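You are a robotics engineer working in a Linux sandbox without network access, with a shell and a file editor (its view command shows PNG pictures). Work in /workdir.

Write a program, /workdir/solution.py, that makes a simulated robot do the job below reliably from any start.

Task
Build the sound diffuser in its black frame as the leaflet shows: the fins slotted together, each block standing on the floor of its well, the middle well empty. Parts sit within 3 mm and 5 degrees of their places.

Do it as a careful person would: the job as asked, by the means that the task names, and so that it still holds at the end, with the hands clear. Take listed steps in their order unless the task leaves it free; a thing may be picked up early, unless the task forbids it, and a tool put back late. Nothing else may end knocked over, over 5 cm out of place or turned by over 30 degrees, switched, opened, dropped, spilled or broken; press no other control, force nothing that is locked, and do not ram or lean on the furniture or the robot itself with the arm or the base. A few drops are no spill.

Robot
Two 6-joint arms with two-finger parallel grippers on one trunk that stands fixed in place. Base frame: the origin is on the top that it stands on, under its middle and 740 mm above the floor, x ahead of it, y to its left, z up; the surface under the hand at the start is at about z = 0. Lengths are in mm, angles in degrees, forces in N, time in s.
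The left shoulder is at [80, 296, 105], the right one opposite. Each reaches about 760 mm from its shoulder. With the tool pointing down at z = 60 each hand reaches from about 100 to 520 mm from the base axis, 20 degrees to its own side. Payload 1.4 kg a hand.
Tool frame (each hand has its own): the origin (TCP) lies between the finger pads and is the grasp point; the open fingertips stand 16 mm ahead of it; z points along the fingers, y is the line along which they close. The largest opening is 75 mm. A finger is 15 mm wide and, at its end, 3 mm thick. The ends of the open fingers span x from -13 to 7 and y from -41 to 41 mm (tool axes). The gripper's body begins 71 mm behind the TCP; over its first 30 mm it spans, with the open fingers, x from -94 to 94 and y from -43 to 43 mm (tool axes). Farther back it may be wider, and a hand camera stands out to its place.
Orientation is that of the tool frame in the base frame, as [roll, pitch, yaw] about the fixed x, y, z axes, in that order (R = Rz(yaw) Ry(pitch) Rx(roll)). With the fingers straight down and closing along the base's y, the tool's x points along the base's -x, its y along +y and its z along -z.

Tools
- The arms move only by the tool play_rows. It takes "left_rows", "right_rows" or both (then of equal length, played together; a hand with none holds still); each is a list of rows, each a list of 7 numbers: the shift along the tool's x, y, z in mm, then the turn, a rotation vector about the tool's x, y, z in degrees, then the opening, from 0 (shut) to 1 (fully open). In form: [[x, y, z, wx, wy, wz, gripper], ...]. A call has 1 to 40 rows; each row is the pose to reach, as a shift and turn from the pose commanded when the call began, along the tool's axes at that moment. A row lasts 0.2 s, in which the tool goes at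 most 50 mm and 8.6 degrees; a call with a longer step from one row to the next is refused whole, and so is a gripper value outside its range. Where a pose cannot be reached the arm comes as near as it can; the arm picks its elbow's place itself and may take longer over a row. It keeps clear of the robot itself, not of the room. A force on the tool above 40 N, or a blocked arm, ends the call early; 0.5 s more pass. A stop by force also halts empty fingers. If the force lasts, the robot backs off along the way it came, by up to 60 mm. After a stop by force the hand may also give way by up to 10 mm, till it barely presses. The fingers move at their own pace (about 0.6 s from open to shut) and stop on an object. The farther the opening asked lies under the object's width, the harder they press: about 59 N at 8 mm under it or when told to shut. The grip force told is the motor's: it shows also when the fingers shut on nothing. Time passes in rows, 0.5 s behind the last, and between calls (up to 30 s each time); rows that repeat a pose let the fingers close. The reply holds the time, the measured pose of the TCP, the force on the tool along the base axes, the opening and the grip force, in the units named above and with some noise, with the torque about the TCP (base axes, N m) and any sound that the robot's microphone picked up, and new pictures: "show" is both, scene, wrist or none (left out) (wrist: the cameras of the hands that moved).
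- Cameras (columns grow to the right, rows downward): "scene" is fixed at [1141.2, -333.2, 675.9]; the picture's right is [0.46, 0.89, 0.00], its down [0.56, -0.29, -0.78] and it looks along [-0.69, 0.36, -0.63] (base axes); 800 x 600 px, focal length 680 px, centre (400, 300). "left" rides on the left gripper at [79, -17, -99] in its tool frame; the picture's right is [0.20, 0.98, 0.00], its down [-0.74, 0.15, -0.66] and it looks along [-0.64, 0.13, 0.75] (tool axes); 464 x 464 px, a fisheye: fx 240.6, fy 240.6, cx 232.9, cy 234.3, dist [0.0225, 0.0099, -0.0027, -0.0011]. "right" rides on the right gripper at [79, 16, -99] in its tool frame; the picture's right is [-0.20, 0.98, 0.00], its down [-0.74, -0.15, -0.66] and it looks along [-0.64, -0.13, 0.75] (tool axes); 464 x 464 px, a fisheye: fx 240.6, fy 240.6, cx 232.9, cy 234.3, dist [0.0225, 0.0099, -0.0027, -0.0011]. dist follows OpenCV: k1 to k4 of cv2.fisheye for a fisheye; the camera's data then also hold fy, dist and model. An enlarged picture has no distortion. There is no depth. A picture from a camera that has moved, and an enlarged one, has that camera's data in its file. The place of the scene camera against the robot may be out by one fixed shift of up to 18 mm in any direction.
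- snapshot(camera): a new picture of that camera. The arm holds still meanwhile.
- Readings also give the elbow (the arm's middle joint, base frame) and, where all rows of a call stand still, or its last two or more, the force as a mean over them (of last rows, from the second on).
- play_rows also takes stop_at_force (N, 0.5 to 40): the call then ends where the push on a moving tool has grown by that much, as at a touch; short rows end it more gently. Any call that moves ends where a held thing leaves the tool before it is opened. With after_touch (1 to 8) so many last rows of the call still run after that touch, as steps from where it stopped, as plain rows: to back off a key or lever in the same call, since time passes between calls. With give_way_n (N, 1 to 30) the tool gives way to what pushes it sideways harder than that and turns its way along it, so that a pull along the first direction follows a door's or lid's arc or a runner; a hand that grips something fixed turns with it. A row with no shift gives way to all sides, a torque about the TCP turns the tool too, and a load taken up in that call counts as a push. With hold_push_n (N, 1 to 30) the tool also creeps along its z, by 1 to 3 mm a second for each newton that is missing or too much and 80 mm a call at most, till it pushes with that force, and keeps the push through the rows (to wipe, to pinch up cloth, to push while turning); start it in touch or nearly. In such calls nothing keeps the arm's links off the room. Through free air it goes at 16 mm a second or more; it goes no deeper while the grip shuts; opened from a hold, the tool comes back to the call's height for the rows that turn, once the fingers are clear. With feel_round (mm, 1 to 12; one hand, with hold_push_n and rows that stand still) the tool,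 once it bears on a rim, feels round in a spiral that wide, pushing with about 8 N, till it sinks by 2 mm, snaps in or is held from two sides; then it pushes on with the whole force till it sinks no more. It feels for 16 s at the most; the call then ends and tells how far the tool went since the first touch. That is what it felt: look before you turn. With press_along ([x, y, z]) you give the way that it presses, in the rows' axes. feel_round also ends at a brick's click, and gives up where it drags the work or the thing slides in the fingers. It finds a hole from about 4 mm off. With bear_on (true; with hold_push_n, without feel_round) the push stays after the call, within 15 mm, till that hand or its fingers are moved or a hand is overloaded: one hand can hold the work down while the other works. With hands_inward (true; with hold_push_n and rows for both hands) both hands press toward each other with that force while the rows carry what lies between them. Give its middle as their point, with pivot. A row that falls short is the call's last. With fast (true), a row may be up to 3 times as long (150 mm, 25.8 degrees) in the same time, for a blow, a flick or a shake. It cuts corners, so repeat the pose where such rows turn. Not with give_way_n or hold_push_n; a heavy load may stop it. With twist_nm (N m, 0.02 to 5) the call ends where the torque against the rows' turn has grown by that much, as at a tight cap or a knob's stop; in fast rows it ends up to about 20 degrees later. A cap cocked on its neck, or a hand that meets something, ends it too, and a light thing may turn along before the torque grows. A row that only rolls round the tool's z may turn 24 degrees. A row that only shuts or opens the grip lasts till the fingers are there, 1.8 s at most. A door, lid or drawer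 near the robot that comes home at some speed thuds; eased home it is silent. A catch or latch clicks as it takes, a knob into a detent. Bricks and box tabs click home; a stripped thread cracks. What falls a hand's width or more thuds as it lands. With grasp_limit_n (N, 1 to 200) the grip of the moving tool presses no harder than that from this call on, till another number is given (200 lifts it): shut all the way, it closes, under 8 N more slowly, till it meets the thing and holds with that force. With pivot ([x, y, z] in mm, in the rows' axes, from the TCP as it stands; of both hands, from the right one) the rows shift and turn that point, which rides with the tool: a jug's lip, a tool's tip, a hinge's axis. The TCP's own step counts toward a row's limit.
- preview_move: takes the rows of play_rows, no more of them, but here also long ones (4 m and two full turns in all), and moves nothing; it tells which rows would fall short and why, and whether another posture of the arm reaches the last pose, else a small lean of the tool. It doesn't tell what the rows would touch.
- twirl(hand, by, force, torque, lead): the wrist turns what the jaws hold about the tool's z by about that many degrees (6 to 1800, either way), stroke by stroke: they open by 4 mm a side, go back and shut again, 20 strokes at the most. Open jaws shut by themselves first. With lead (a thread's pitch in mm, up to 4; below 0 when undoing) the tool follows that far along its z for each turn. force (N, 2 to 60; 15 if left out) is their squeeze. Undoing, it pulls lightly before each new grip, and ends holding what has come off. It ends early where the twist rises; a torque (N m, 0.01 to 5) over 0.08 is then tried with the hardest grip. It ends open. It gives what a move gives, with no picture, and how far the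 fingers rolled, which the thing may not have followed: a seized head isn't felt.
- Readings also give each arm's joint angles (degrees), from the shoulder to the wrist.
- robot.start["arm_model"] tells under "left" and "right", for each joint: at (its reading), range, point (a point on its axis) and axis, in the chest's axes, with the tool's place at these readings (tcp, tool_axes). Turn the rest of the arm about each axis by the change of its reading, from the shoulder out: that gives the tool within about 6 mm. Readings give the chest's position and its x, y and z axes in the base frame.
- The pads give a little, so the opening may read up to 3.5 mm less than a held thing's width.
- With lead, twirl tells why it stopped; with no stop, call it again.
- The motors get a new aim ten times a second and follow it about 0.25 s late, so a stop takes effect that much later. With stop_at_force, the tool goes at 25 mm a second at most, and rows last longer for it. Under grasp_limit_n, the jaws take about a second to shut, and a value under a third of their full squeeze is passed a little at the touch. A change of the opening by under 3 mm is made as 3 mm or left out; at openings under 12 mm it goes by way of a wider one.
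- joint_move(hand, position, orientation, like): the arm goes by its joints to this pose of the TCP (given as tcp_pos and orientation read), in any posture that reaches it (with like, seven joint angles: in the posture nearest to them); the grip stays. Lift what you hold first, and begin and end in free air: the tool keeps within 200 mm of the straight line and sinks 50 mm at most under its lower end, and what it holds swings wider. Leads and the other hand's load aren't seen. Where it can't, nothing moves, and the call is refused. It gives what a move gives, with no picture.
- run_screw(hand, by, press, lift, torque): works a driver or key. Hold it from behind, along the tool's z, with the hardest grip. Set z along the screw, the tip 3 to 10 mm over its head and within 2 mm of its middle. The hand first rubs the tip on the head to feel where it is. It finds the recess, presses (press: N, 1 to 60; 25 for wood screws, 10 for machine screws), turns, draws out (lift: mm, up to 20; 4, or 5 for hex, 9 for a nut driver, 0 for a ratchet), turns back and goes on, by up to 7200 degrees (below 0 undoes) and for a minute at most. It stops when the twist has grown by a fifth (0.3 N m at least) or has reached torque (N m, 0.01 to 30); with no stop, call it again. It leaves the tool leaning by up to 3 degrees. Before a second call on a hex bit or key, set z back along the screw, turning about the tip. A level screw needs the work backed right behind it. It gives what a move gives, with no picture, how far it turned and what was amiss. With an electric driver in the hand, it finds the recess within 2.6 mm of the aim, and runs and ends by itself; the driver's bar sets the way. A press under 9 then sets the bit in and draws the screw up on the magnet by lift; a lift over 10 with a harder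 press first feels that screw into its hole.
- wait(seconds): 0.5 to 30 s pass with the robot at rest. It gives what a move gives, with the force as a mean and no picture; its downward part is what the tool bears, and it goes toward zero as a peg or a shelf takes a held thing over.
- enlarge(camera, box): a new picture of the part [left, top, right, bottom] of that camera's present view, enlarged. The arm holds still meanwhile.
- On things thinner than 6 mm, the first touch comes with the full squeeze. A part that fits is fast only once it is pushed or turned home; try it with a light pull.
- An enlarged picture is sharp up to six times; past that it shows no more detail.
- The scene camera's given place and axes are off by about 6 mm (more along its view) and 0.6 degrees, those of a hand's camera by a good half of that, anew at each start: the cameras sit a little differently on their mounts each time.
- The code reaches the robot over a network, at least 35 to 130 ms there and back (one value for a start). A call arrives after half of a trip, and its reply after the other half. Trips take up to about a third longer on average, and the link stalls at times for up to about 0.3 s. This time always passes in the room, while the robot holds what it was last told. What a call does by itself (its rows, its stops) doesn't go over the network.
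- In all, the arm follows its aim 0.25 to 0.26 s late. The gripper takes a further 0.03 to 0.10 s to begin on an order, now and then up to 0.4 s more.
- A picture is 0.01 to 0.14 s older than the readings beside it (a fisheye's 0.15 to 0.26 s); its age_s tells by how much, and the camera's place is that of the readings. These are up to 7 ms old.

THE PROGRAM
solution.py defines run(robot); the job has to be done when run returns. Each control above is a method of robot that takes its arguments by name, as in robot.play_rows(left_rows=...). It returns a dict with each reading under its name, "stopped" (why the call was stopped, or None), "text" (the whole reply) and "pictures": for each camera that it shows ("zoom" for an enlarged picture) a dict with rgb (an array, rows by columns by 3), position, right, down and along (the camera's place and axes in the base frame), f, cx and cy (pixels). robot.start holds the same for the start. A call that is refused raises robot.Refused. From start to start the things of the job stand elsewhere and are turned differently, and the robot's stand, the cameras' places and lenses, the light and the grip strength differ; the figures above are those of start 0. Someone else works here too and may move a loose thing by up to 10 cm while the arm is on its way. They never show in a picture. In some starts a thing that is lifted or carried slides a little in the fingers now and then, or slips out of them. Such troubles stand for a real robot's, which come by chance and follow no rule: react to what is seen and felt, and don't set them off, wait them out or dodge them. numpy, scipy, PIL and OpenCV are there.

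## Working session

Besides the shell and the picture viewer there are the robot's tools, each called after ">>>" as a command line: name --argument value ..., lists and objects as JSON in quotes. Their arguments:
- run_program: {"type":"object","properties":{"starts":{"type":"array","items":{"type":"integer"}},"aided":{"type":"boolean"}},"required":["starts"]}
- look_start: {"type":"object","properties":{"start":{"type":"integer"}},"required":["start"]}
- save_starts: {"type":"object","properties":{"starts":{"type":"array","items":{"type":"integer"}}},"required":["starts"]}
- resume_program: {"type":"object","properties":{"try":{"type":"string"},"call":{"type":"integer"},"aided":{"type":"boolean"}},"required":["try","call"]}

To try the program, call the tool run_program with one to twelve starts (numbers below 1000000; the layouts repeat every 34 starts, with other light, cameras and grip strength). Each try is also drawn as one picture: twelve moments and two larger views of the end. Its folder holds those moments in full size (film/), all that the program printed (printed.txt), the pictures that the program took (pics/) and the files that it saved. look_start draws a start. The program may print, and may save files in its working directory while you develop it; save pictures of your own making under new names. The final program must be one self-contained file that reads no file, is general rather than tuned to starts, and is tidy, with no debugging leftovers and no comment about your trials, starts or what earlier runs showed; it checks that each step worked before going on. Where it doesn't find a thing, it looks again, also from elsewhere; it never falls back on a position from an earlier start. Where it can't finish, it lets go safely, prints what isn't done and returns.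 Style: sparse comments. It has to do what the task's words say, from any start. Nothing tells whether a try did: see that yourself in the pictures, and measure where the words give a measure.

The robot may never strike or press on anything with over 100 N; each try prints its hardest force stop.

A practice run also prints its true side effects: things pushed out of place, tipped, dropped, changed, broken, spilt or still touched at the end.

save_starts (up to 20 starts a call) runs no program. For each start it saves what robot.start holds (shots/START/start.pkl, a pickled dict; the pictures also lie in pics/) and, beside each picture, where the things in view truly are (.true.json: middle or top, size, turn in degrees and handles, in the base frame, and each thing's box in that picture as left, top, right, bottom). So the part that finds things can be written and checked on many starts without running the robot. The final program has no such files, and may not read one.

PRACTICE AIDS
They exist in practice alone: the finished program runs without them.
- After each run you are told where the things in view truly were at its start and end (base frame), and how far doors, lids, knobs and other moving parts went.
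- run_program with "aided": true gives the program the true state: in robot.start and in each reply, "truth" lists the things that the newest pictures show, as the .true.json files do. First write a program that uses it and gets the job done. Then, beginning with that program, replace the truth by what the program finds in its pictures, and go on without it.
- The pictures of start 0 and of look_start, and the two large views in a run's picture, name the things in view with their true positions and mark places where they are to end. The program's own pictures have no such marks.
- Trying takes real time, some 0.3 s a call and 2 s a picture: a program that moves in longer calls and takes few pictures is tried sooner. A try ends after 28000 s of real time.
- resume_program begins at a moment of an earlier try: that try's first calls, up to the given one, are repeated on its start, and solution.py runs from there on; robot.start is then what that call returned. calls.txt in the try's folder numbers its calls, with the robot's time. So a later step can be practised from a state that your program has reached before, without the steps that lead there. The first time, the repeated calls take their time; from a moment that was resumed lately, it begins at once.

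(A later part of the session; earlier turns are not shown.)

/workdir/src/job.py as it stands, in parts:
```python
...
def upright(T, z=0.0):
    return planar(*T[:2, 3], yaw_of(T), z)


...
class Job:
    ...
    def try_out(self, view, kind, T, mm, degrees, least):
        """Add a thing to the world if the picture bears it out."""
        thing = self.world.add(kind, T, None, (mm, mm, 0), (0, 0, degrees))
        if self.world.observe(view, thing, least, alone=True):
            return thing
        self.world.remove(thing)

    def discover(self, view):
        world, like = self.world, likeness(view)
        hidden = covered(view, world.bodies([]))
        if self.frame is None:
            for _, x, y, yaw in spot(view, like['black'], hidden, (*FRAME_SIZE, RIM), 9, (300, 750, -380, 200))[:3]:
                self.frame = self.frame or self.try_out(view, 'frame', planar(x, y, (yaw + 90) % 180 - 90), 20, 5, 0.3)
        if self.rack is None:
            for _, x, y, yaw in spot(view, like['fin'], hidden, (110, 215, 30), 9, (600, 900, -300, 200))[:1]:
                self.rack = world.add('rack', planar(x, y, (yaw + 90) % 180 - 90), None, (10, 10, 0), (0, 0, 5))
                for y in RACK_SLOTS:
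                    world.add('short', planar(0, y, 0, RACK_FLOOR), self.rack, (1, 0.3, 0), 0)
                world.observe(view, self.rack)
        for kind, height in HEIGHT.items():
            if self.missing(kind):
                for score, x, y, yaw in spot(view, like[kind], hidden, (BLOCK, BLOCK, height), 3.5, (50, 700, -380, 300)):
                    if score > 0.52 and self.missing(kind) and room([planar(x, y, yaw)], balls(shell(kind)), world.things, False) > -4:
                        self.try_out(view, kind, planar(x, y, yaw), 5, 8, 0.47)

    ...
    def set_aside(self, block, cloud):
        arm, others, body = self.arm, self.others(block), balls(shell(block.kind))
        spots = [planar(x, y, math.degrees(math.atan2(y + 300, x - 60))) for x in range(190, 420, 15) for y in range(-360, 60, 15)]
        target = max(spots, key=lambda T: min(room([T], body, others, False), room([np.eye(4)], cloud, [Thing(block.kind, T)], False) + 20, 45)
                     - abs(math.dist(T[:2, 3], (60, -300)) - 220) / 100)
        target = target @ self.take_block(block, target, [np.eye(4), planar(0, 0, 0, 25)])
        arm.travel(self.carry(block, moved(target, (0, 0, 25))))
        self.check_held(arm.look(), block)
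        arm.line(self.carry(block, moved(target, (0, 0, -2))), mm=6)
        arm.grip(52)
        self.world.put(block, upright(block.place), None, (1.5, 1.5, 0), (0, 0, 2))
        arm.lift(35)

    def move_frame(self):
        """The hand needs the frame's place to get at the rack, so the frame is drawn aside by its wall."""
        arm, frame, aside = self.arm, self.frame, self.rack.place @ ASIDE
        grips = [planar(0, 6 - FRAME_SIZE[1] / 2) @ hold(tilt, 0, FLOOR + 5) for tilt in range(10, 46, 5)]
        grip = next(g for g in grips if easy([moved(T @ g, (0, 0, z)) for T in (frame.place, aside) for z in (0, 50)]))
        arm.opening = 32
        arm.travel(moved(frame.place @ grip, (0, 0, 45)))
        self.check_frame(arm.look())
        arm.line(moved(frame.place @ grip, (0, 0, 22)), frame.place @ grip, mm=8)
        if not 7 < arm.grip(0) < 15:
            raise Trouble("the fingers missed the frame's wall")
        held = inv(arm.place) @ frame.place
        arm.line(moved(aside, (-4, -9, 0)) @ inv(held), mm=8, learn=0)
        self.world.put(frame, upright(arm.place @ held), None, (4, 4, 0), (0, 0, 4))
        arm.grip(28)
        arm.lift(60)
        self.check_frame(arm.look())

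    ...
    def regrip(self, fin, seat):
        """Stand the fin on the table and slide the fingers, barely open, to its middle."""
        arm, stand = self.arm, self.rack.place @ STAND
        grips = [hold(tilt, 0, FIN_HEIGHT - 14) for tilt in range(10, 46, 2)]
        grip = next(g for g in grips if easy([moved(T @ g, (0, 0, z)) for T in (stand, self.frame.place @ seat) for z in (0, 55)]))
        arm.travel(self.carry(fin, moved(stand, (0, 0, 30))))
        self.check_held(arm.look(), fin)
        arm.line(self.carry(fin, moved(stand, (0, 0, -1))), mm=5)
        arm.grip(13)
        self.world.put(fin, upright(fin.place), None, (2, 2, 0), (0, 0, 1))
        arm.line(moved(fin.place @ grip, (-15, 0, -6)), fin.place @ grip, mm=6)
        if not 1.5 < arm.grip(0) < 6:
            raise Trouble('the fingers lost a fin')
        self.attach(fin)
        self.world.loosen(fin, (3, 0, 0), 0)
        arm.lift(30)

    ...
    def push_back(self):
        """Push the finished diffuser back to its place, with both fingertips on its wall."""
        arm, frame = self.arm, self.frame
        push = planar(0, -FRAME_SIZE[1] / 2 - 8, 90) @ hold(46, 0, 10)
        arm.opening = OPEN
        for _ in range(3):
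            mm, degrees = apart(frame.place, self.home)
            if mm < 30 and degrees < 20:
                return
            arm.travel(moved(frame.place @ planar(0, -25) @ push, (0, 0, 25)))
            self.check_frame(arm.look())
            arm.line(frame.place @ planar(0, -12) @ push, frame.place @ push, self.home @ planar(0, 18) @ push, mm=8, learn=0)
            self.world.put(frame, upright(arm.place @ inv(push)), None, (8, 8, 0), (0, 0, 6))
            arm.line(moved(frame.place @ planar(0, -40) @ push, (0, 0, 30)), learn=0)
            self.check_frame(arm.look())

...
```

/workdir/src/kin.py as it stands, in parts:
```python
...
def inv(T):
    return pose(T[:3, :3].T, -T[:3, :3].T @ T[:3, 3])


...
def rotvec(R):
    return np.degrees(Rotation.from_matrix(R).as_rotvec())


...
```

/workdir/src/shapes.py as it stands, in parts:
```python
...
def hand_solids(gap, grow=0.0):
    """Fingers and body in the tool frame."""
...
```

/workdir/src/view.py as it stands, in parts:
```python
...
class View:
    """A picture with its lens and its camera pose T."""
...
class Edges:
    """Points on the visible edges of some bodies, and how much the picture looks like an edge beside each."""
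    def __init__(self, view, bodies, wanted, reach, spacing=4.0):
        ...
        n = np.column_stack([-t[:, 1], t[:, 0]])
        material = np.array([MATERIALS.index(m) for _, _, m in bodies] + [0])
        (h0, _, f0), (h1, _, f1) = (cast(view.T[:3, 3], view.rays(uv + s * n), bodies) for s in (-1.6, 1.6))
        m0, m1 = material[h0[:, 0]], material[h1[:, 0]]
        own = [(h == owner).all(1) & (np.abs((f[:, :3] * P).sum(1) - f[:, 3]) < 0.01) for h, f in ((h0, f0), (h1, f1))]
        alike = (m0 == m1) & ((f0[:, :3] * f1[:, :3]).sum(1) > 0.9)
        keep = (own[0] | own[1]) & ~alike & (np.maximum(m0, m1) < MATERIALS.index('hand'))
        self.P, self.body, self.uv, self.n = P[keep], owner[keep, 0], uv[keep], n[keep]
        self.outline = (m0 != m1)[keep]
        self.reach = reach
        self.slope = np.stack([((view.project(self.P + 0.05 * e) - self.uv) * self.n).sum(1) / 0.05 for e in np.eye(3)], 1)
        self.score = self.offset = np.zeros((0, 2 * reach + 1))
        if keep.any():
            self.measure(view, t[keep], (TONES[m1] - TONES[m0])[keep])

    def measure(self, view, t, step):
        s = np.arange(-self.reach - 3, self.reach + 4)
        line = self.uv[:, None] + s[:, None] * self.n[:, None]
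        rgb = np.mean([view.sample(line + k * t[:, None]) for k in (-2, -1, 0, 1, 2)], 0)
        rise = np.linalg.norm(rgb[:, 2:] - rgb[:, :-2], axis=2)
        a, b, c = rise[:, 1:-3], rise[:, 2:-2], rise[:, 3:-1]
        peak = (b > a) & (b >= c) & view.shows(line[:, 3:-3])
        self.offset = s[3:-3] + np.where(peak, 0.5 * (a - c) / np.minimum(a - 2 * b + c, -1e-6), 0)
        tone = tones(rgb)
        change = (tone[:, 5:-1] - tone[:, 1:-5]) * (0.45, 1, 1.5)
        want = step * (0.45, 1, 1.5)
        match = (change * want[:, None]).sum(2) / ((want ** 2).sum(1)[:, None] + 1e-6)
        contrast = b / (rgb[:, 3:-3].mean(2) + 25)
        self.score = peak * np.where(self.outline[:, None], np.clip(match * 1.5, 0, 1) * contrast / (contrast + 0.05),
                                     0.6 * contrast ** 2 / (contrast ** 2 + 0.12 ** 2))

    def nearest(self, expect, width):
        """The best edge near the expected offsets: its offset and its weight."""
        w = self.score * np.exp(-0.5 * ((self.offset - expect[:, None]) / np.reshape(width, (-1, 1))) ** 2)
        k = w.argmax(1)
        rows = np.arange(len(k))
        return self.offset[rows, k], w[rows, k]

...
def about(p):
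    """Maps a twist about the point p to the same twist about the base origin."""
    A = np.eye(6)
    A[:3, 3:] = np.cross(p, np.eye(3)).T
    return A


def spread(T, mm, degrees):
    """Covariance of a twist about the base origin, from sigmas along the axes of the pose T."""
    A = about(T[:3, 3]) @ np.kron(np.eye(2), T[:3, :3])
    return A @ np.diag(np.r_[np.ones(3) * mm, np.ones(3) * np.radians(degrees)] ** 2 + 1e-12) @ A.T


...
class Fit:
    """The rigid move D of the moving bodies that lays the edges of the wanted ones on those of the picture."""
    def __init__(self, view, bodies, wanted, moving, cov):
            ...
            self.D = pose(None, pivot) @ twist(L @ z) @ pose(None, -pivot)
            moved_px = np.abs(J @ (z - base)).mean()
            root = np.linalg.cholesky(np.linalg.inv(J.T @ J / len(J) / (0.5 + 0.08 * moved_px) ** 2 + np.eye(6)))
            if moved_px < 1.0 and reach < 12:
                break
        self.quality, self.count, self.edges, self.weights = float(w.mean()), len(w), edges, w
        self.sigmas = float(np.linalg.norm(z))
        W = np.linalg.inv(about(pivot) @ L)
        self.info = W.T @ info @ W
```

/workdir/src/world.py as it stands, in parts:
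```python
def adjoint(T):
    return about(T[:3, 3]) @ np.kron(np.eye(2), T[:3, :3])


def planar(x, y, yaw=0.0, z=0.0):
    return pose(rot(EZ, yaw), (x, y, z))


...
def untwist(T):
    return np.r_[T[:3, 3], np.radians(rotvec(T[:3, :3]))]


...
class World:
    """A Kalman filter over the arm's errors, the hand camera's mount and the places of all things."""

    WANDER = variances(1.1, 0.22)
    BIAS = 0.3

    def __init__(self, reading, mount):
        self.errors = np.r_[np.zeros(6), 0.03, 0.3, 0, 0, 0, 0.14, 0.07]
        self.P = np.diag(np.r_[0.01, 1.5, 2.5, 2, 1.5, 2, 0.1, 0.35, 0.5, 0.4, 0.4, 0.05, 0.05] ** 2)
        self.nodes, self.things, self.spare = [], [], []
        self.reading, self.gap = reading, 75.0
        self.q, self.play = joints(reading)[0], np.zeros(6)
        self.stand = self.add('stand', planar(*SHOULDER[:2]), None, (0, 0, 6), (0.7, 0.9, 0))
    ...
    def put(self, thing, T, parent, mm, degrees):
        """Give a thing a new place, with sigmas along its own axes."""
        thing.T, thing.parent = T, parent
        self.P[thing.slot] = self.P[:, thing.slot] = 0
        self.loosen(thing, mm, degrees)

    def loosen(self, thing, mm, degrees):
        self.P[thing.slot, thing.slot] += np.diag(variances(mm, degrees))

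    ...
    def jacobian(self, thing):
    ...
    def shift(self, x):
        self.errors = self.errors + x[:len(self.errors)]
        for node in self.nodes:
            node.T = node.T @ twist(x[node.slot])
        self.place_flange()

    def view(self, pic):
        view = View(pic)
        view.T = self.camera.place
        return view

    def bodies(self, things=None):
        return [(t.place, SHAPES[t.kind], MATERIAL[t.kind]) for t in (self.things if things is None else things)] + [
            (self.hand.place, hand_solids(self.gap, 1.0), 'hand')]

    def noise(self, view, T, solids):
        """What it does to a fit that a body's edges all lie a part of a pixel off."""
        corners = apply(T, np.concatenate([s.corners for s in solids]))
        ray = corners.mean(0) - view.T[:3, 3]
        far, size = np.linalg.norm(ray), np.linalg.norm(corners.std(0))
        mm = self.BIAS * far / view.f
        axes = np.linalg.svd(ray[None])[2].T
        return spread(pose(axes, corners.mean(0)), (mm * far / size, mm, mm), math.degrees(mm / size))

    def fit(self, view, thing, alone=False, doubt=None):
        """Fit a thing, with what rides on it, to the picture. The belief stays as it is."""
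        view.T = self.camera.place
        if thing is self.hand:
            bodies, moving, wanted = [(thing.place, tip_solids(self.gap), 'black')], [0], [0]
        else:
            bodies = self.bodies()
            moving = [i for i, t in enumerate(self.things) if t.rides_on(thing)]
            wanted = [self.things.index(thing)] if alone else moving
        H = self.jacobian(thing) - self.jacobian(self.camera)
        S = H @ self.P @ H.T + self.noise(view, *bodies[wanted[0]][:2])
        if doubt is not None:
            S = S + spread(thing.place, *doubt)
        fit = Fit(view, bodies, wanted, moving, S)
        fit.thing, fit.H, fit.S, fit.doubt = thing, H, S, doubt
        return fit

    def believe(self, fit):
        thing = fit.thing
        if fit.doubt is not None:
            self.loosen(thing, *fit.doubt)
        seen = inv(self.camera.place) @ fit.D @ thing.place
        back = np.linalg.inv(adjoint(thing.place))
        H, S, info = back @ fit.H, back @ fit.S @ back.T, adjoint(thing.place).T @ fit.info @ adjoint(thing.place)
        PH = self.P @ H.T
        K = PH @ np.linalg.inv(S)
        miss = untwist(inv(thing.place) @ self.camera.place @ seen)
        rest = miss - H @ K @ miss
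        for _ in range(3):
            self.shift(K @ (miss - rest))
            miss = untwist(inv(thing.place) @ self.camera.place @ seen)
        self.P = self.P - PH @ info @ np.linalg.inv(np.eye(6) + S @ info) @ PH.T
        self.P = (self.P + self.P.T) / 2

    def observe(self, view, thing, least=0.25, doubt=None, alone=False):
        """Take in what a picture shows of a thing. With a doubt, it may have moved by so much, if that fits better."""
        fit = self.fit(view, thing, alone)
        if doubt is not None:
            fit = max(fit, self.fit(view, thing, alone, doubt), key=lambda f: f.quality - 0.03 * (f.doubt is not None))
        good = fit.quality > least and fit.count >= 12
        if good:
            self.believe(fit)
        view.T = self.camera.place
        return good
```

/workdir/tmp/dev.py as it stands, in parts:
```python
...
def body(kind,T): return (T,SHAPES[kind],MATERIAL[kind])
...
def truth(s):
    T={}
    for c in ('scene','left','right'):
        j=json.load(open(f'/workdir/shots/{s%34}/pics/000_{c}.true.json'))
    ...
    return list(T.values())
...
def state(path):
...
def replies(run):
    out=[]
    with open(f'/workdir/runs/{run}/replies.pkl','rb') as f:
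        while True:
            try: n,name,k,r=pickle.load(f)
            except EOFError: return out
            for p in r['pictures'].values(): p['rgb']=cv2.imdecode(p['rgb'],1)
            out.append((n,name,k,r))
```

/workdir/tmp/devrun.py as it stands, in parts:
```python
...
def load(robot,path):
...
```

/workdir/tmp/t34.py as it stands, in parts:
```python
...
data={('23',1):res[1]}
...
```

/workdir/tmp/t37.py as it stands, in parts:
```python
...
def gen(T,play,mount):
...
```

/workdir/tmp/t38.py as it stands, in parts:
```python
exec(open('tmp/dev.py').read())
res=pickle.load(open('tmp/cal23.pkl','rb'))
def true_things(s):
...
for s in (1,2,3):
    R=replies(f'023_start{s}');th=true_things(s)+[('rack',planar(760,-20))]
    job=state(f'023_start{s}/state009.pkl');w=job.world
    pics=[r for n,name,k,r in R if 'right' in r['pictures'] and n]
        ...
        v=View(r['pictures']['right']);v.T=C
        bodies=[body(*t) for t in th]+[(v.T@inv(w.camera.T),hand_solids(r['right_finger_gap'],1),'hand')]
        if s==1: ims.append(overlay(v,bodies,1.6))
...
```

View /workdir/tmp/o.jpg

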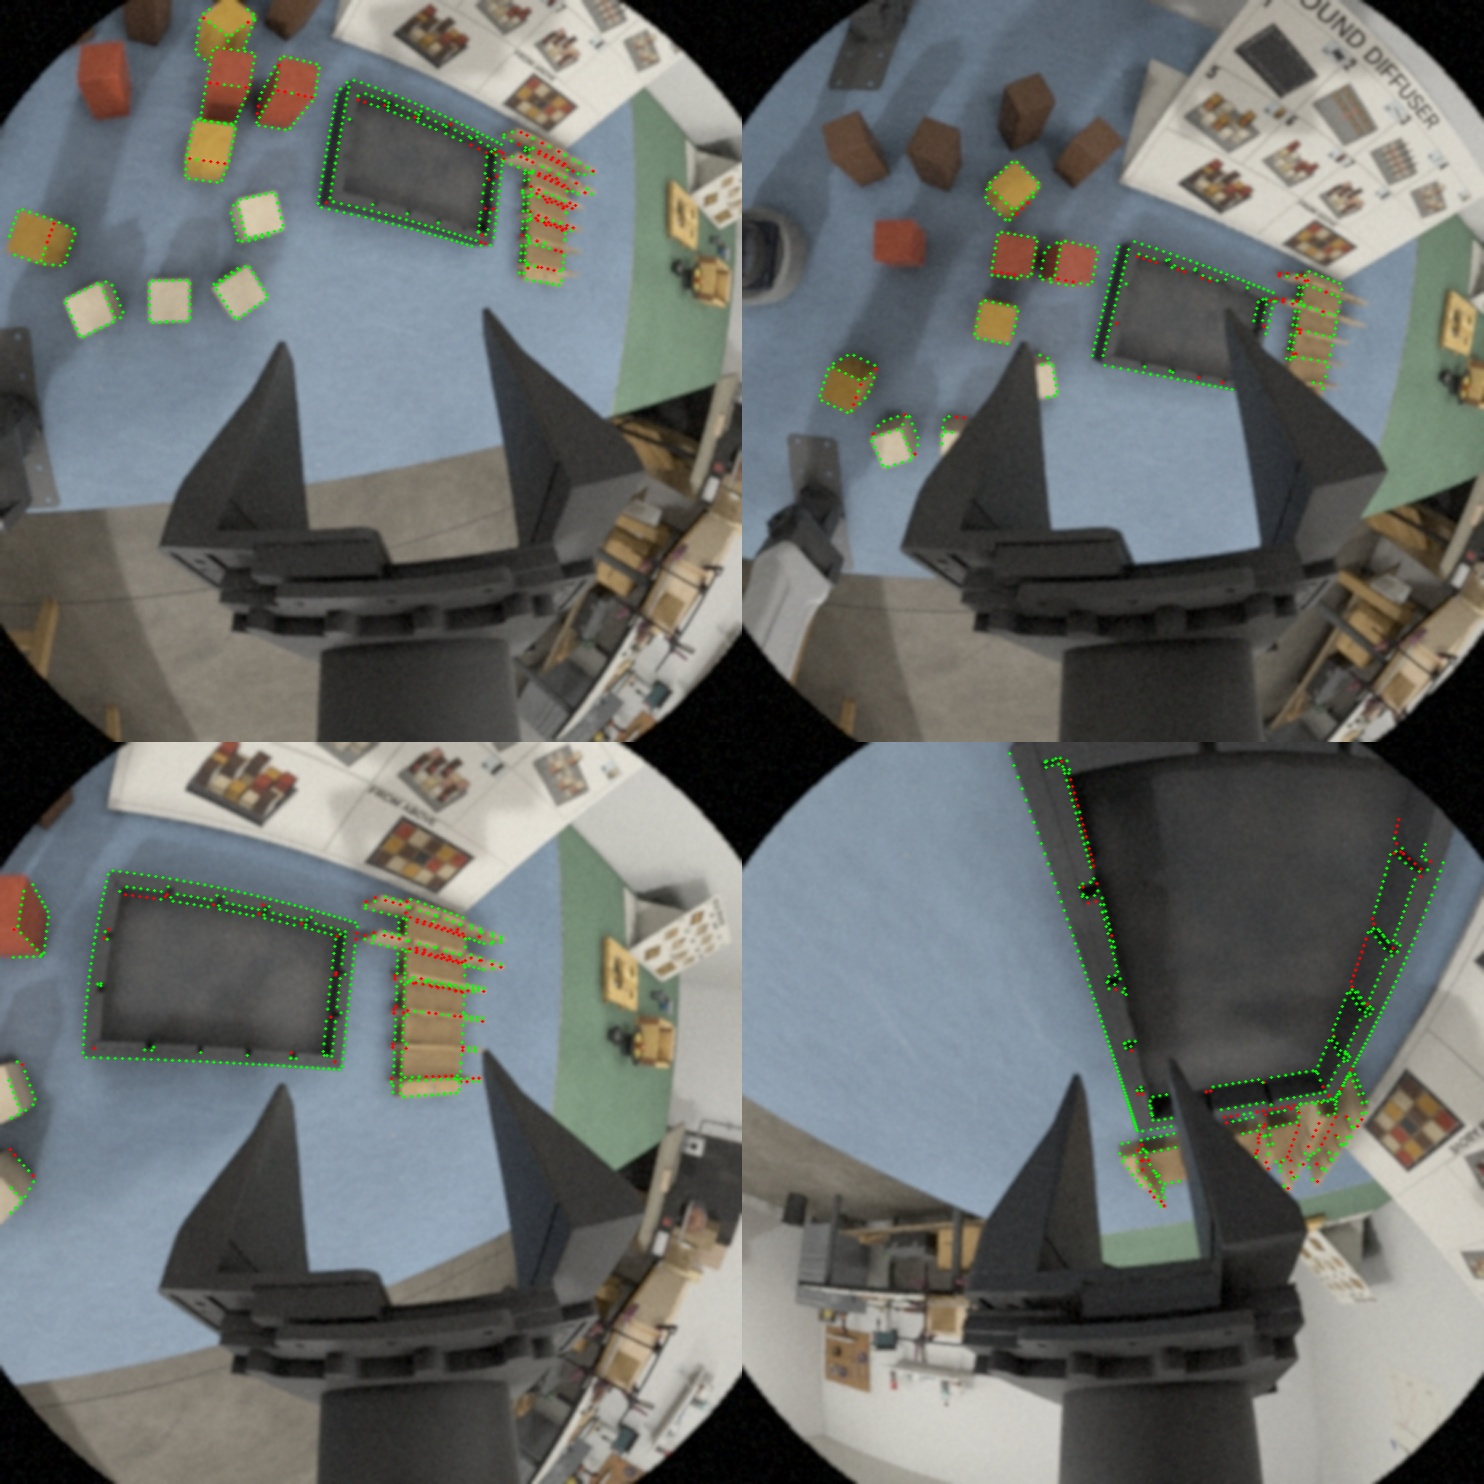

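```bash
cd /workdir && cat > tmp/t39.py <<'E'
exec(open('tmp/t37.py').read().split("for key,L in data")[0])
L=data['23',1];G=[gen(T,play,mount) for T,play,C,info,mount in L]
for model in ('','basez basetilt','basez basetilt twist len'):
    names=['err','mount','gauge']+model.split();A=[];Y=[]
    for (T,play,Ct,info,mount),(C,d0,cols) in zip(L,G):
        M=np.diag([1,1,1]+[57.3]*3)@np.linalg.inv(about(Ct[:3,3]))
        A.append(M@np.hstack([cols[n][0] for n in names]));Y.append(np.r_[Ct[:3,3]-C[:3,3],rotvec(Ct[:3,:3]@C[:3,:3].T)]-M@d0)
    pr=np.concatenate([G[0][2][n][1] for n in names]);A=np.array(A);Y=np.array(Y);w=np.array([1/1.]*3+[1/.2]*3)
    AA=(A[:3]*w[:,None]).reshape(-1,A.shape[2])*pr;y=(Y[:3]*w).ravel();I=AA.T@AA+np.eye(len(pr));z=np.linalg.solve(I,AA.T@y);x=z*pr
    print(model,x[:13],x[13:21],x[21:24])
    for k in (0,1,2,3,5,8): print('  ',k,Y[k]-A[k]@x,np.sqrt(np.diag(A[k]*pr@np.linalg.inv(I)@(A[k]*pr).T)))
E
python tmp/t39.py 2>&1 | cut -c1-220
```

```text
 [-0.56  0.2  -2.26 -2.04  0.1  -0.71  0.   -0.18  0.05  0.02  0.   -0.   -0.03] [  0.88   0.31  -2.49  -0.03   0.09   0.03 -22.2    3.75] []
   0 [ 0.27  0.79  0.35 -0.18 -0.13  0.12] [0.79 0.81 0.8  0.14 0.15 0.12]
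   1 [ 0.09  0.63 -0.25 -0.16 -0.05 -0.13] [0.82 0.86 0.74 0.14 0.14 0.13]
   2 [-0.42 -1.42 -0.08  0.3   0.11  0.07] [0.87 0.81 0.9  0.13 0.16 0.12]
   3 [ 0.48 -5.2   0.4   0.31 -0.12 -0.05] [2.93 3.45 3.05 0.29 0.37 0.24]
   5 [ 0.41 -6.57 -1.46  0.16  0.35  0.3 ] [3.8  3.37 4.35 0.35 0.35 0.34]
   8 [ 0.27 -3.83  1.19 -0.06  0.01 -0.2 ] [3.46 3.3  2.81 0.31 0.4  0.25]
basez basetilt [-0.47  0.   -2.39 -2.27 -0.17 -0.41  0.   -0.08 -0.03  0.02 -0.   -0.   -0.02] [  0.19   0.51  -2.83   0.05   0.06   0.03 -19.79   0.6 ] [ 0.52 -0.43 -0.17]
   0 [ 0.13  0.68  0.08 -0.17 -0.04  0.15] [0.8  0.85 0.84 0.16 0.17 0.12]
   1 [ 0.17  0.56  0.17 -0.12 -0.1  -0.1 ] [0.82 0.89 0.82 0.16 0.16 0.14]
   2 [-0.35 -1.24 -0.23  0.31  0.1   0.01] [0.88 0.82 0.92 0.13 0.17 0.13]
   3 [-0.35 -3.96  0.39  0.39 -0.1   0.1 ] [3.15 3.68 3.34 0.31 0.38 0.27]
   5 [-0.02 -4.24 -0.16  0.21  0.28  0.12] [4.01 3.89 5.03 0.38 0.36 0.38]
   8 [-0.68 -2.63 -0.04  0.01  0.17 -0.09] [3.54 3.5  3.17 0.33 0.43 0.27]
basez basetilt twist len [-0.42  0.12 -2.45 -2.23 -0.11 -0.28  0.01 -0.1  -0.04  0.01  0.    0.   -0.02] [  0.02   0.56  -3.01   0.02   0.07   0.05 -19.77   0.7 ] [ 0.55 -0.38 -0.21]
   0 [ 0.12  0.42  0.07 -0.08 -0.05  0.1 ] [0.92 0.91 0.87 0.18 0.17 0.15]
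   1 [ 0.21  0.43  0.18 -0.08 -0.06 -0.1 ] [0.92 0.92 0.84 0.16 0.17 0.14]
   2 [-0.38 -0.84 -0.24  0.17  0.06  0.03] [0.91 0.88 0.94 0.17 0.17 0.17]
   3 [-0.74 -3.08  0.81  0.21 -0.13  0.22] [3.4  3.76 3.46 0.38 0.47 0.32]
   5 [-0.11 -3.48  0.42 -0.13  0.15  0.23] [4.28 4.18 5.13 0.53 0.46 0.51]
   8 [-0.78 -2.71  0.31 -0.22  0.23 -0.1 ] [3.65 3.65 3.24 0.37 0.5  0.31]
```

```bash
cd /workdir && python - <<'E'
s=open('src/world.py').read()
a=s.index("        H = self.jacobian(thing) - self.jacobian(self.camera)\n        S =");b=s.index("    def observe(")
s=s[:a]+'''        H = self.jacobian(thing) - self.jacobian(self.camera)
        noise = self.noise(view, *bodies[wanted[0]][:2])
        S = H @ self.P @ H.T + noise
        if doubt is not None:
            S = S + spread(thing.place, *doubt)
        fit = Fit(view, bodies, wanted, moving, S)
        fit.thing, fit.noise, fit.doubt = thing, noise, doubt
        return fit

    def believe(self, fit):
        thing, I = fit.thing, np.eye(6)
        if fit.doubt is not None:
            self.loosen(thing, *fit.doubt)
        seen = inv(self.camera.place) @ fit.D @ thing.place
        blur = adjoint(fit.D @ thing.place).T @ np.linalg.inv(I + fit.info @ fit.noise)
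        info, pull = blur @ fit.info @ adjoint(fit.D @ thing.place), blur @ fit.pull
        done = np.zeros(len(self.P))
        for _ in range(4):
            H = adjoint(inv(thing.place)) @ (self.jacobian(thing) - self.jacobian(self.camera))
            gain = self.P @ H.T @ np.linalg.inv(I + info @ H @ self.P @ H.T)
            miss = untwist(inv(thing.place) @ self.camera.place @ seen)
            step = gain @ (pull + info @ (miss + H @ done)) - done
            self.shift(step)
            done += step
        self.P = self.P - gain @ info @ H @ self.P
        self.P = (self.P + self.P.T) / 2

'''+s[b:]
open('src/world.py','w').write(s)
s=open('src/view.py').read()
s=s.replace("""        self.info = W.T @ info @ W
""","""        self.info, self.pull = W.T @ info @ W, W.T @ z
""")
open('src/view.py','w').write(s)
E
python tmp/t36.py 2>&1 | cut -c1-260
```

```text
1 22 [ 0.   -1.5  -2.1  -2.12 -0.38 -0.39  0.13  0.58 -0.08  0.15  0.    0.13  0.14] [0.01 0.73 1.62 0.83 0.3  0.37]
   11 frame q0.51 [ 6.15 -6.4   1.61] +- [2.   1.83 2.42] [-1.37  0.82 -0.4 ]
   17 frame q0.61 [7.12 0.29 2.59] +- [5.56 5.28 1.54] [-0.16  0.01 -0.41]
   19 rack q0.42 [11.08 -6.07 -2.72] +- [2.16 2.14 2.5 ] [-1.11  0.05 -0.67]
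   21 rack q0.45 [ 5.36 -2.76 -0.84] +- [1.33 1.33 1.18] [-0.22  0.08 -0.61]
   23 rack q0.45 [ 3.51 -1.49  2.07] +- [1.25 1.21 1.17] [-0.11 -0.25 -0.42]
   25 frame q0.56 [-0.05  3.28  1.49] +- [1.75 1.64 1.45] [ 0.79 -0.48 -0.04]
   27 frame q0.51 [ 1.09 -3.17  2.11] +- [1.5  1.38 1.14] [-0.49  0.13 -0.03]
   29 frame q0.52 [0.91 0.1  0.91] +- [1.09 1.11 1.02] [-0.11  0.18 -0.04]
   31 frame q0.63 [-1.25  0.02 -1.81] +- [1.88 2.03 1.66] [ 0.11 -0.55  0.1 ]
   33 frame q0.55 [ 4.78  2.32 12.07] +- [2.06 2.01 1.71] [-1.34  0.32 -0.42]
  end [ 0.   -2.08  0.45 -4.02 -0.2   0.33  0.14  0.42  0.22  0.36  0.    0.13  0.15]
2 22 [ 0.   -0.5  -0.84 -1.36 -1.2   0.74  0.05  0.51 -0.21 -0.01  0.    0.13  0.07] [0.01 0.72 1.61 0.84 0.3  0.37]
   11 maple q0.73 [ 1.02 -3.47  0.07] +- [2.72 1.9  1.69] [-0.   -0.88 -0.27]
   21 walnut q0.77 [-2.91 -2.38 -0.42] +- [2.   1.97 2.76] [0.69 0.17 0.17]
  end [ 0.   -0.22 -1.1  -1.23 -1.41  0.4   0.03  0.51 -0.29  0.08  0.    0.13  0.08]
3 22 [-0.    1.1  -1.07  3.13  0.29  0.59  0.01 -0.29  0.91  0.04  0.    0.13  0.05] [0.01 0.71 1.59 0.86 0.3  0.36]
   11 maple q0.76 [2.39 7.34 3.68] +- [2.59 1.89 1.9 ] [-0.12 -0.73  0.36]
   21 walnut q0.76 [0.97 4.95 3.25] +- [2.   2.04 2.69] [ 0.15 -0.28  0.08]
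  end [-0.    0.69 -0.26  2.95  0.18  0.54  0.01 -0.27  0.59 -0.03  0.    0.14  0.05]
4 22 [-0.   -0.13 -0.89  0.39 -0.09 -1.52  0.07  0.19 -0.14 -0.09  0.    0.15  0.05] [0.01 0.72 1.6  0.85 0.3  0.37]
   11 padauk q0.79 [-2.27 -1.5  -1.33] +- [1.88 1.93 2.41] [-0.14 -0.65  0.14]
   21 frame q0.58 [-0.22 -0.98 -0.13] +- [1.91 1.7  1.87] [-0.59  0.11 -0.22]
  end [-0.   -0.2  -1.12  0.44 -0.26 -1.77  0.05  0.19  0.2  -0.04  0.    0.16  0.05]
```

```bash
cd /workdir && cat > tmp/t40.py <<'E'
exec(open('tmp/dev.py').read())
res=pickle.load(open('tmp/cal23.pkl','rb'))
def true_things(s):
    return [('frame' if t['name'].startswith('diff') else t['name'].split()[0],planar(*t['centre'][:2],t['yaw'],5 if 'fin' in t['name'] else 0)) for t in truth(s)]
src=open('src/view.py').read().replace("self.outline = (m0 != m1)[keep]","self.outline = (m0 != m1)[keep];self.m=np.c_[m0,m1][keep]")
for gamma in (1,2.2):
  exec(src.replace("rise = np.linalg.norm(rgb[:, 2:] - rgb[:, :-2], axis=2)","lin=255*(rgb/255)**gamma;rise = np.linalg.norm(lin[:, 2:] - lin[:, :-2], axis=2)/(gamma*(rgb[:,1:-1].mean()/255)**(gamma-1))"))
  for s in (1,2,3,4):
    R=replies(f'023_start{s}');th=true_things(s)+[('rack',planar(760,-20))]
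    job=state(f'023_start{s}/state009.pkl');w=job.world
    pics=[r for n,name,k,r in R if 'right' in r['pictures'] and n]
    for i,(r,(T,play,C,info,m)) in enumerate(list(zip(pics,res[s]))[:3]):
        v=View(r['pictures']['right']);v.T=C
        bodies=[body(*t) for t in th]+[(v.T@inv(w.camera.T),hand_solids(r['right_finger_gap'],1),'hand')]
        e=Edges(v,bodies,range(len(th)),5);c=C[:3,3]
        G=np.column_stack([((e.m==(k,0)).all(1)*1.-(e.m==(0,k)).all(1)) for k in range(1,6)])
        J=np.column_stack([e.slope,np.cross(e.P-c,e.slope),G]);d=np.zeros(11)
        for wd in (2,1.5,1.2,1,1):
            o,wt=e.nearest(J@d,wd);I=(J.T*wt)@J+np.diag([1e-3]*6+[1]*5);d=np.linalg.solve(I,(J.T*wt)@o)
        print(gamma,s,i,'cam',d[:3],'growth black fin maple bamboo padauk',d[6:],'rms %.2f'%np.sqrt((wt*(o-J@d)**2).sum()/wt.sum()))
E
python tmp/t40.py 2>&1 | cut -c1-260
```

```text
1 1 0 cam [ 0.23 -0.38  0.19] growth black fin maple bamboo padauk [-0.33  0.81  0.02 -0.21 -0.22] rms 0.45
1 1 1 cam [ 0.82 -1.78  0.79] growth black fin maple bamboo padauk [-0.28  0.6  -0.03 -0.25 -0.03] rms 0.44
1 1 2 cam [ 0.55 -0.58  0.33] growth black fin maple bamboo padauk [-0.18  0.14 -0.25  0.   -0.35] rms 0.42
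1 2 0 cam [0.98 0.03 0.62] growth black fin maple bamboo padauk [-0.06  0.84 -0.07 -0.23 -0.19] rms 0.43
1 2 1 cam [ 0.38 -0.08  0.29] growth black fin maple bamboo padauk [-0.19  0.35 -0.03 -0.08 -0.11] rms 0.36
1 2 2 cam [ 0.66 -1.1   0.6 ] growth black fin maple bamboo padauk [-0.23  0.06 -0.27  0.    0.26] rms 0.49
1 3 0 cam [0.87 1.08 0.72] growth black fin maple bamboo padauk [-0.16  0.81 -0.1  -0.21 -0.21] rms 0.45
1 3 1 cam [1.12 0.93 0.33] growth black fin maple bamboo padauk [-0.15  0.61 -0.21 -0.11 -0.21] rms 0.38
1 3 2 cam [ 0.51 -0.05  0.28] growth black fin maple bamboo padauk [-0.14  0.11 -0.26  0.    0.03] rms 0.45
1 4 0 cam [1.01 1.28 0.94] growth black fin maple bamboo padauk [ 0.03  0.8  -0.16 -0.26 -0.34] rms 0.42
1 4 1 cam [ 0.87 -0.01  0.29] growth black fin maple bamboo padauk [ 0.15  0.51 -0.03 -0.18 -0.19] rms 0.41
1 4 2 cam [ 0.1  -0.19 -0.03] growth black fin maple bamboo padauk [-0.09  0.08 -0.5   0.   -0.3 ] rms 0.44
2.2 1 0 cam [ 0.15 -0.06  0.28] growth black fin maple bamboo padauk [ 0.06  0.9  -0.28 -0.44 -0.22] rms 0.48
2.2 1 1 cam [ 1.14 -1.71  1.44] growth black fin maple bamboo padauk [ 0.11  0.63 -0.34 -0.46 -0.42] rms 0.44
2.2 1 2 cam [ 1.24 -0.99  0.93] growth black fin maple bamboo padauk [ 0.01  0.22 -0.44  0.    0.03] rms 0.43
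2.2 2 0 cam [0.78 1.46 1.43] growth black fin maple bamboo padauk [ 0.16  0.78 -0.37 -0.55 -0.49] rms 0.47
2.2 2 1 cam [ 0.51 -1.61  0.56] growth black fin maple bamboo padauk [ 0.12  0.46 -0.22 -0.31 -0.5 ] rms 0.40
2.2 2 2 cam [ 1.33 -2.09  1.23] growth black fin maple bamboo padauk [-0.14  0.14 -0.44  0.    0.73] rms 0.50
2.2 3 0 cam [0.47 2.19 1.02] growth black fin maple bamboo padauk [ 0.08  0.71 -0.38 -0.34 -0.31] rms 0.48
2.2 3 1 cam [1.26 1.13 0.57] growth black fin maple bamboo padauk [ 0.13  0.72 -0.46 -0.28 -0.52] rms 0.42
2.2 3 2 cam [ 1.1  -0.09  0.76] growth black fin maple bamboo padauk [-0.03  0.18 -0.49  0.    0.52] rms 0.45
2.2 4 0 cam [1.25 0.88 1.06] growth black fin maple bamboo padauk [ 0.26  0.91 -0.42 -0.5  -0.34] rms 0.47
2.2 4 1 cam [ 1.34 -1.36  0.75] growth black fin maple bamboo padauk [ 0.34  0.78 -0.25 -0.46 -0.38] rms 0.45
2.2 4 2 cam [ 0.72 -0.58  0.76] growth black fin maple bamboo padauk [-0.09  0.18 -0.59  0.   -0.54] rms 0.47
```

```bash
cd /workdir && sed -i 's|(mm \* far / size, mm, mm)|(mm * far / size * max(far / self.NEAR, 1), mm, mm)|; s|    BIAS = 0.3|    BIAS, NEAR = 0.3, 120|' src/world.py; for a in "World.NEAR=120" "World.NEAR=50" "World.NEAR=120;World.BIAS=.6"; do echo $a; python tmp/t36.py "$a" 2>&1 | cut -c1-260 | grep -v " 2[3579] \|end"; done
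```

```text
World.NEAR=120
1 22 [ 0.   -1.03 -1.99 -2.43 -0.24 -0.22  0.1   0.47 -0.08  0.09  0.    0.13  0.11] [0.01 0.73 1.64 0.87 0.31 0.37]
   11 frame q0.51 [ 4.63 -4.92  0.72] +- [2.11 1.81 2.62] [-1.06  0.5  -0.31]
   17 frame q0.61 [ 0.   -2.37  1.92] +- [5.67 5.27 1.7 ] [0.1  0.25 0.13]
   19 rack q0.42 [ 4.56 -4.28 -1.71] +- [2.35 2.15 2.59] [-0.58 -0.26 -0.12]
   21 rack q0.45 [ 3.89 -3.17 -0.77] +- [1.69 1.37 1.2 ] [-0.11 -0.14 -0.15]
   31 frame q0.64 [-1.95  0.15 -0.71] +- [1.91 2.04 1.78] [-0.05 -0.36 -0.09]
   33 frame q0.57 [-12.21   8.44  14.6 ] +- [2.11 2.01 1.81] [-0.63  0.33 -0.56]
2 22 [ 0.   -0.71 -0.75 -1.3  -1.26  0.67  0.07  0.49 -0.2  -0.   -0.    0.13  0.08] [0.01 0.73 1.62 0.86 0.3  0.37]
   11 maple q0.73 [ 0.9  -3.5  -0.51] +- [2.73 2.   2.09] [ 0.2  -0.87 -0.36]
   21 walnut q0.78 [-3.14 -4.15  1.58] +- [2.04 2.08 2.85] [ 0.07  0.42 -1.02]
3 22 [-0.    0.81 -1.16  3.26  0.28  0.66  0.03 -0.32  0.83  0.04  0.    0.13  0.06] [0.01 0.71 1.59 0.88 0.3  0.36]
   11 maple q0.75 [2.83 7.69 5.1 ] +- [2.63 1.99 2.41] [-0.19 -0.91  0.26]
   21 walnut q0.79 [1.02 2.99 1.81] +- [1.98 2.01 2.86] [-0.04 -0.15  0.46]
4 22 [-0.   -0.39 -0.99  0.72 -0.15 -1.55  0.09  0.15 -0.15 -0.09  0.    0.16  0.05] [0.01 0.73 1.62 0.87 0.31 0.37]
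   11 padauk q0.79 [-2.16 -1.65 -1.81] +- [1.9  1.94 2.61] [-0.06 -0.53  0.27]
   21 frame q0.58 [-0.94 -1.09 -0.5 ] +- [1.97 1.66 1.94] [-0.56  0.16 -0.11]
World.NEAR=50
1 22 [ 0.   -1.05 -1.54 -2.64 -0.28 -0.34  0.09  0.48  0.02  0.09  0.    0.14  0.11] [0.01 0.74 1.65 0.89 0.31 0.37]
   11 frame q0.51 [ 6.19 -4.74 -0.82] +- [2.25 1.81 2.75] [-1.11  0.61 -0.31]
   17 frame q0.61 [1.29 0.62 0.43] +- [5.74 5.27 1.88] [ 0.16  0.43 -0.06]
   19 rack q0.42 [ 7.58 -3.83 -2.67] +- [2.5  2.14 2.71] [-0.76 -0.17 -0.38]
   21 rack q0.45 [ 6.75 -3.72 -1.33] +- [1.99 1.39 1.21] [-0.23 -0.1  -0.25]
   31 frame q0.64 [-1.49  0.4  -1.21] +- [1.94 2.05 1.87] [-0.01 -0.51 -0.08]
   33 frame q0.59 [-14.03   9.25  16.84] +- [2.15 2.02 1.88] [-0.24  0.21 -0.4 ]
2 22 [ 0.   -1.08 -0.08 -1.55 -1.21  0.51  0.06  0.54  0.    0.02  0.    0.14  0.08] [0.01 0.73 1.62 0.88 0.31 0.38]
   11 maple q0.73 [ 1.   -4.07 -2.75] +- [2.73 2.11 2.41] [ 0.05 -0.79 -0.21]
   21 walnut q0.79 [ 0.18 -2.05  1.51] +- [2.38 2.55 2.97] [-0.08  0.23  1.01]
3 22 [-0.    0.72 -1.13  3.32  0.27  0.58  0.03 -0.3   0.87  0.04  0.    0.13  0.06] [0.01 0.74 1.59 0.91 0.31 0.36]
   11 maple q0.76 [2.81 7.21 3.51] +- [2.71 2.1  2.89] [-0.32 -0.86  0.47]
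   21 padauk q0.69 [ 0.94  2.55 -1.08] +- [2.02 2.1  2.91] [-0.23  0.05  0.52]
4 22 [-0.   -0.1  -1.04  0.81  0.   -1.61  0.08  0.04 -0.11 -0.12  0.    0.17  0.04] [0.01 0.75 1.62 0.9  0.31 0.37]
   11 padauk q0.79 [-3.41 -0.07 -2.02] +- [1.96 1.96 2.81] [ 0.15 -0.52  0.37]
   21 frame q0.59 [-2.47 -1.19 -1.11] +- [2.16 1.69 2.11] [-0.56  0.21 -0.08]
World.NEAR=120;World.BIAS=.6
1 22 [ 0.   -1.77 -1.46 -2.4  -0.14 -0.52  0.1   0.5   0.11  0.11  0.    0.14  0.12] [0.01 0.82 1.68 0.92 0.32 0.4 ]
   11 frame q0.51 [ 7.21 -4.42  0.47] +- [2.32 1.92 3.13] [-1.35  0.6  -0.24]
   17 frame q0.61 [1.02 2.06 0.13] +- [5.78 5.29 1.94] [ 0.02  0.53 -0.16]
   19 rack q0.42 [ 9.73 -4.25 -2.69] +- [2.73 2.32 2.84] [-0.96 -0.05 -0.56]
   21 rack q0.45 [ 7.66 -3.97 -1.94] +- [2.14 1.49 1.35] [-0.47 -0.01 -0.35]
   31 frame q0.64 [-1.46  0.48 -1.36] +- [1.98 2.09 1.92] [-0.07 -0.61 -0.08]
   33 frame q0.58 [ 1.64  5.54 17.21] +- [2.24 2.1  1.94] [-0.46  0.26 -0.13]
2 22 [ 0.   -1.05 -0.42 -1.34 -1.07  0.55  0.06  0.54  0.02  0.01  0.    0.13  0.08] [0.01 0.82 1.66 0.91 0.32 0.4 ]
   11 maple q0.73 [ 1.6 -3.8 -2.5] +- [2.85 2.18 2.53] [ 0.06 -0.74 -0.23]
   21 walnut q0.76 [-0.58 -2.27 -0.22] +- [2.17 2.36 3.37] [ 0.52  0.14 -0.56]
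3 22 [-0.    1.19 -1.05  2.88  0.4   0.82  0.01 -0.29  0.85 -0.01  0.    0.15  0.04] [0.01 0.81 1.65 0.94 0.31 0.39]
   11 maple q0.76 [2.09 6.98 3.43] +- [2.84 2.17 2.9 ] [-0.06 -0.96  0.25]
   21 walnut q0.79 [-0.32  4.31  1.2 ] +- [2.15 2.17 3.31] [0.09 0.08 0.52]
4 22 [-0.   -0.46 -1.29  0.86 -0.01 -1.48  0.1   0.13 -0.17 -0.09  0.    0.15  0.05] [0.01 0.81 1.66 0.94 0.32 0.4 ]
   11 padauk q0.79 [-2.82 -1.29 -0.8 ] +- [2.05 2.05 3.2 ] [ 0.06 -0.56  0.22]
   21 frame q0.58 [-1.65 -0.78 -0.31] +- [2.28 1.79 2.23] [-0.57  0.08 -0.13]
```

```bash
cd /workdir && python - <<'E'
s=open('src/world.py').read()
s=s.replace('''    def loosen(self''','''    def leave(self, thing, T, mm, degrees):
        """The hand has left a thing on the table at T, so the thing shares the hand's error."""
        self.put(thing, T, None, 0, 0)
        share = np.diag([1, 1, 0, 0, 0, 1]) @ adjoint(inv(T)) @ self.jacobian(self.hand)
        self.P[thing.slot] = share @ self.P
        self.P[:, thing.slot] = self.P @ share.T
        self.loosen(thing, (mm, mm, 0), (0, 0, degrees))

    def loosen(self''')
s=s.replace('''    def observe(self, view, thing, least=0.25, doubt=None, alone=False):''','''    def locate(self, view, thing, least, alone=False):
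        """Take in a thing whose place so far was only a guess."""
        fit = self.fit(view, thing, alone)
        fit.doubt = (60, 60, 0), (0, 0, 10)
        return self.accept(view, fit, least)

    def observe(self, view, thing, least=0.25, doubt=None, alone=False):''')
s=s.replace('''        good = fit.quality > least''','''        return self.accept(view, fit, least)

    def accept(self, view, fit, least):
        good = fit.quality > least''')
open('src/world.py','w').write(s)
s=open('src/job.py').read()
s=s.replace("if self.world.observe(view, thing, least, alone=True):","if self.world.locate(view, thing, least, True):")
s=s.replace("                world.observe(view, self.rack)\n        for kind","                world.locate(view, self.rack, 0.2)\n        for kind")
s=s.replace("self.world.put(block, upright(block.place), None, (1.5, 1.5, 0), (0, 0, 2))","self.world.leave(block, upright(block.place), 1.5, 2)")
s=s.replace("self.world.put(frame, upright(arm.place @ held), None, (4, 4, 0), (0, 0, 4))","self.world.leave(frame, upright(arm.place @ held), 4, 4)")
s=s.replace("self.world.put(fin, upright(fin.place), None, (2, 2, 0), (0, 0, 1))","self.world.leave(fin, upright(fin.place), 2, 1)")
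s=s.replace("self.world.put(frame, upright(arm.place @ inv(push)), None, (8, 8, 0), (0, 0, 6))","self.world.leave(frame, upright(arm.place @ inv(push)), 8, 6)")
open('src/job.py','w').write(s)
E
sed -i 's/w.put(job.frame,\(.*\),None,(5,5,0),(0,0,3))/w.leave(job.frame,\1,5,3)/' tmp/t36.py
for a in "World.NEAR=120" "World.NEAR=500" ; do echo $a; python tmp/t36.py "$a" 2>&1 | cut -c1-260 | grep -v " 2[3579] \|end"; done
```

```text
World.NEAR=120
1 22 [ 0.    0.1  -2.55 -2.05  0.1  -0.4   0.07  0.12  0.01  0.01  0.    0.16  0.07] [0.01 0.8  1.65 0.91 0.38 0.48]
   11 frame q0.51 [ 0.64 -2.79 -1.26] +- [2.37 2.07 2.7 ] [-0.9   0.34 -0.22]
   17 frame q0.61 [-0.68 -2.61  1.28] +- [5.03 5.01 1.8 ] [-0.39  0.17 -0.11]
   19 rack q0.41 [ 1.3  -2.41  0.64] +- [2.55 2.3  2.76] [ 0.01 -0.44 -0.72]
   21 rack q0.46 [ 1.16 -2.45 -0.72] +- [1.78 1.42 1.22] [-0.07 -0.2  -0.28]
   31 frame q0.65 [-1.    0.09  0.38] +- [1.92 2.05 1.83] [-0.25 -0.34 -0.11]
   33 frame q0.56 [-7.29  4.08  4.53] +- [2.15 2.08 1.86] [ 0.55 -0.01  0.47]
2 22 [ 0.    0.06 -0.72 -1.07 -1.1  -0.06  0.03  0.27  0.02 -0.   -0.    0.14  0.07] [0.01 0.8  1.63 0.9  0.39 0.47]
   11 maple q0.73 [-0.12 -1.28 -1.3 ] +- [2.73 2.34 2.21] [ 0.43 -0.83 -0.13]
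   21 walnut q0.75 [-1.66 -0.45  1.59] +- [2.85 2.34 2.95] [-0.13  0.21 -0.58]
3 22 [-0.   -0.7  -0.59  2.01 -0.82  1.85  0.03  0.18  0.06  0.02  0.    0.15  0.06] [0.01 0.79 1.62 0.91 0.37 0.44]
   11 maple q0.76 [1.39 0.37 1.41] +- [2.68 2.38 2.68] [-0.16 -1.05 -0.03]
   21 walnut q0.78 [ 2.29 -0.34  0.3 ] +- [2.36 2.18 3.02] [-0.13 -0.36  0.06]
4 22 [-0.   -0.37 -1.07  1.08 -0.52 -2.17  0.08  0.15 -0.08 -0.03  0.    0.16  0.06] [0.01 0.82 1.63 0.91 0.39 0.46]
   11 padauk q0.79 [-0.39 -2.75 -1.16] +- [2.38 2.4  2.79] [-0.2  -0.26  0.19]
   21 frame q0.58 [-2.13 -1.14 -0.43] +- [2.21 1.74 2.09] [-0.32  0.32 -0.08]
World.NEAR=500
1 22 [ 0.   -0.02 -2.57 -2.05  0.17 -0.35  0.07  0.14  0.02  0.01  0.    0.16  0.07] [0.01 0.79 1.63 0.88 0.38 0.47]
   11 frame q0.51 [ 1.02 -2.57 -1.61] +- [2.15 2.07 2.5 ] [-0.94  0.45 -0.22]
   17 frame q0.61 [ 0.19 -1.07  0.89] +- [5.03 5.01 1.6 ] [-0.41  0.26 -0.27]
   19 rack q0.42 [ 2.14 -1.43  0.02] +- [2.36 2.28 2.69] [ 0.07 -0.36 -0.89]
   21 rack q0.46 [ 1.03 -2.09 -0.75] +- [1.38 1.36 1.21] [-0.05 -0.17 -0.41]
   31 frame q0.65 [-0.81  0.12  0.36] +- [1.89 2.04 1.67] [-0.24 -0.29 -0.1 ]
   33 frame q0.56 [-4.82  2.48  1.57] +- [2.09 2.07 1.74] [0.26 0.07 0.2 ]
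2 22 [-0.    0.34 -0.86 -1.   -0.98  0.03  0.03  0.25  0.02 -0.01 -0.    0.14  0.07] [0.01 0.78 1.61 0.87 0.38 0.47]
   11 maple q0.73 [ 0.2  -1.02 -0.87] +- [2.72 2.21 1.72] [ 0.33 -0.81 -0.15]
   21 walnut q0.73 [-2.01  0.37  1.37] +- [2.68 2.17 2.84] [ 1.   -0.12  0.61]
3 22 [ 0.   -0.53 -0.57  1.85 -0.86  1.87  0.03  0.2   0.08  0.    0.    0.16  0.06] [0.01 0.78 1.61 0.88 0.37 0.44]
   11 maple q0.76 [ 1.03 -0.18  0.6 ] +- [2.63 2.22 1.96] [-0.2  -0.81 -0.  ]
   21 walnut q0.78 [ 2.17 -0.18 -1.15] +- [2.34 2.15 2.87] [-0.27 -0.23  0.17]
4 22 [-0.   -0.16 -1.04  0.86 -0.42 -2.23  0.06  0.18 -0.03 -0.03  0.    0.15  0.06] [0.01 0.79 1.61 0.88 0.39 0.46]
   11 padauk q0.79 [-0.31 -2.31 -0.26] +- [2.26 2.39 2.56] [-0.2  -0.33  0.19]
   21 frame q0.58 [-1.63 -0.69 -0.19] +- [2.02 1.73 2.04] [-0.32  0.31  0.  ]
```

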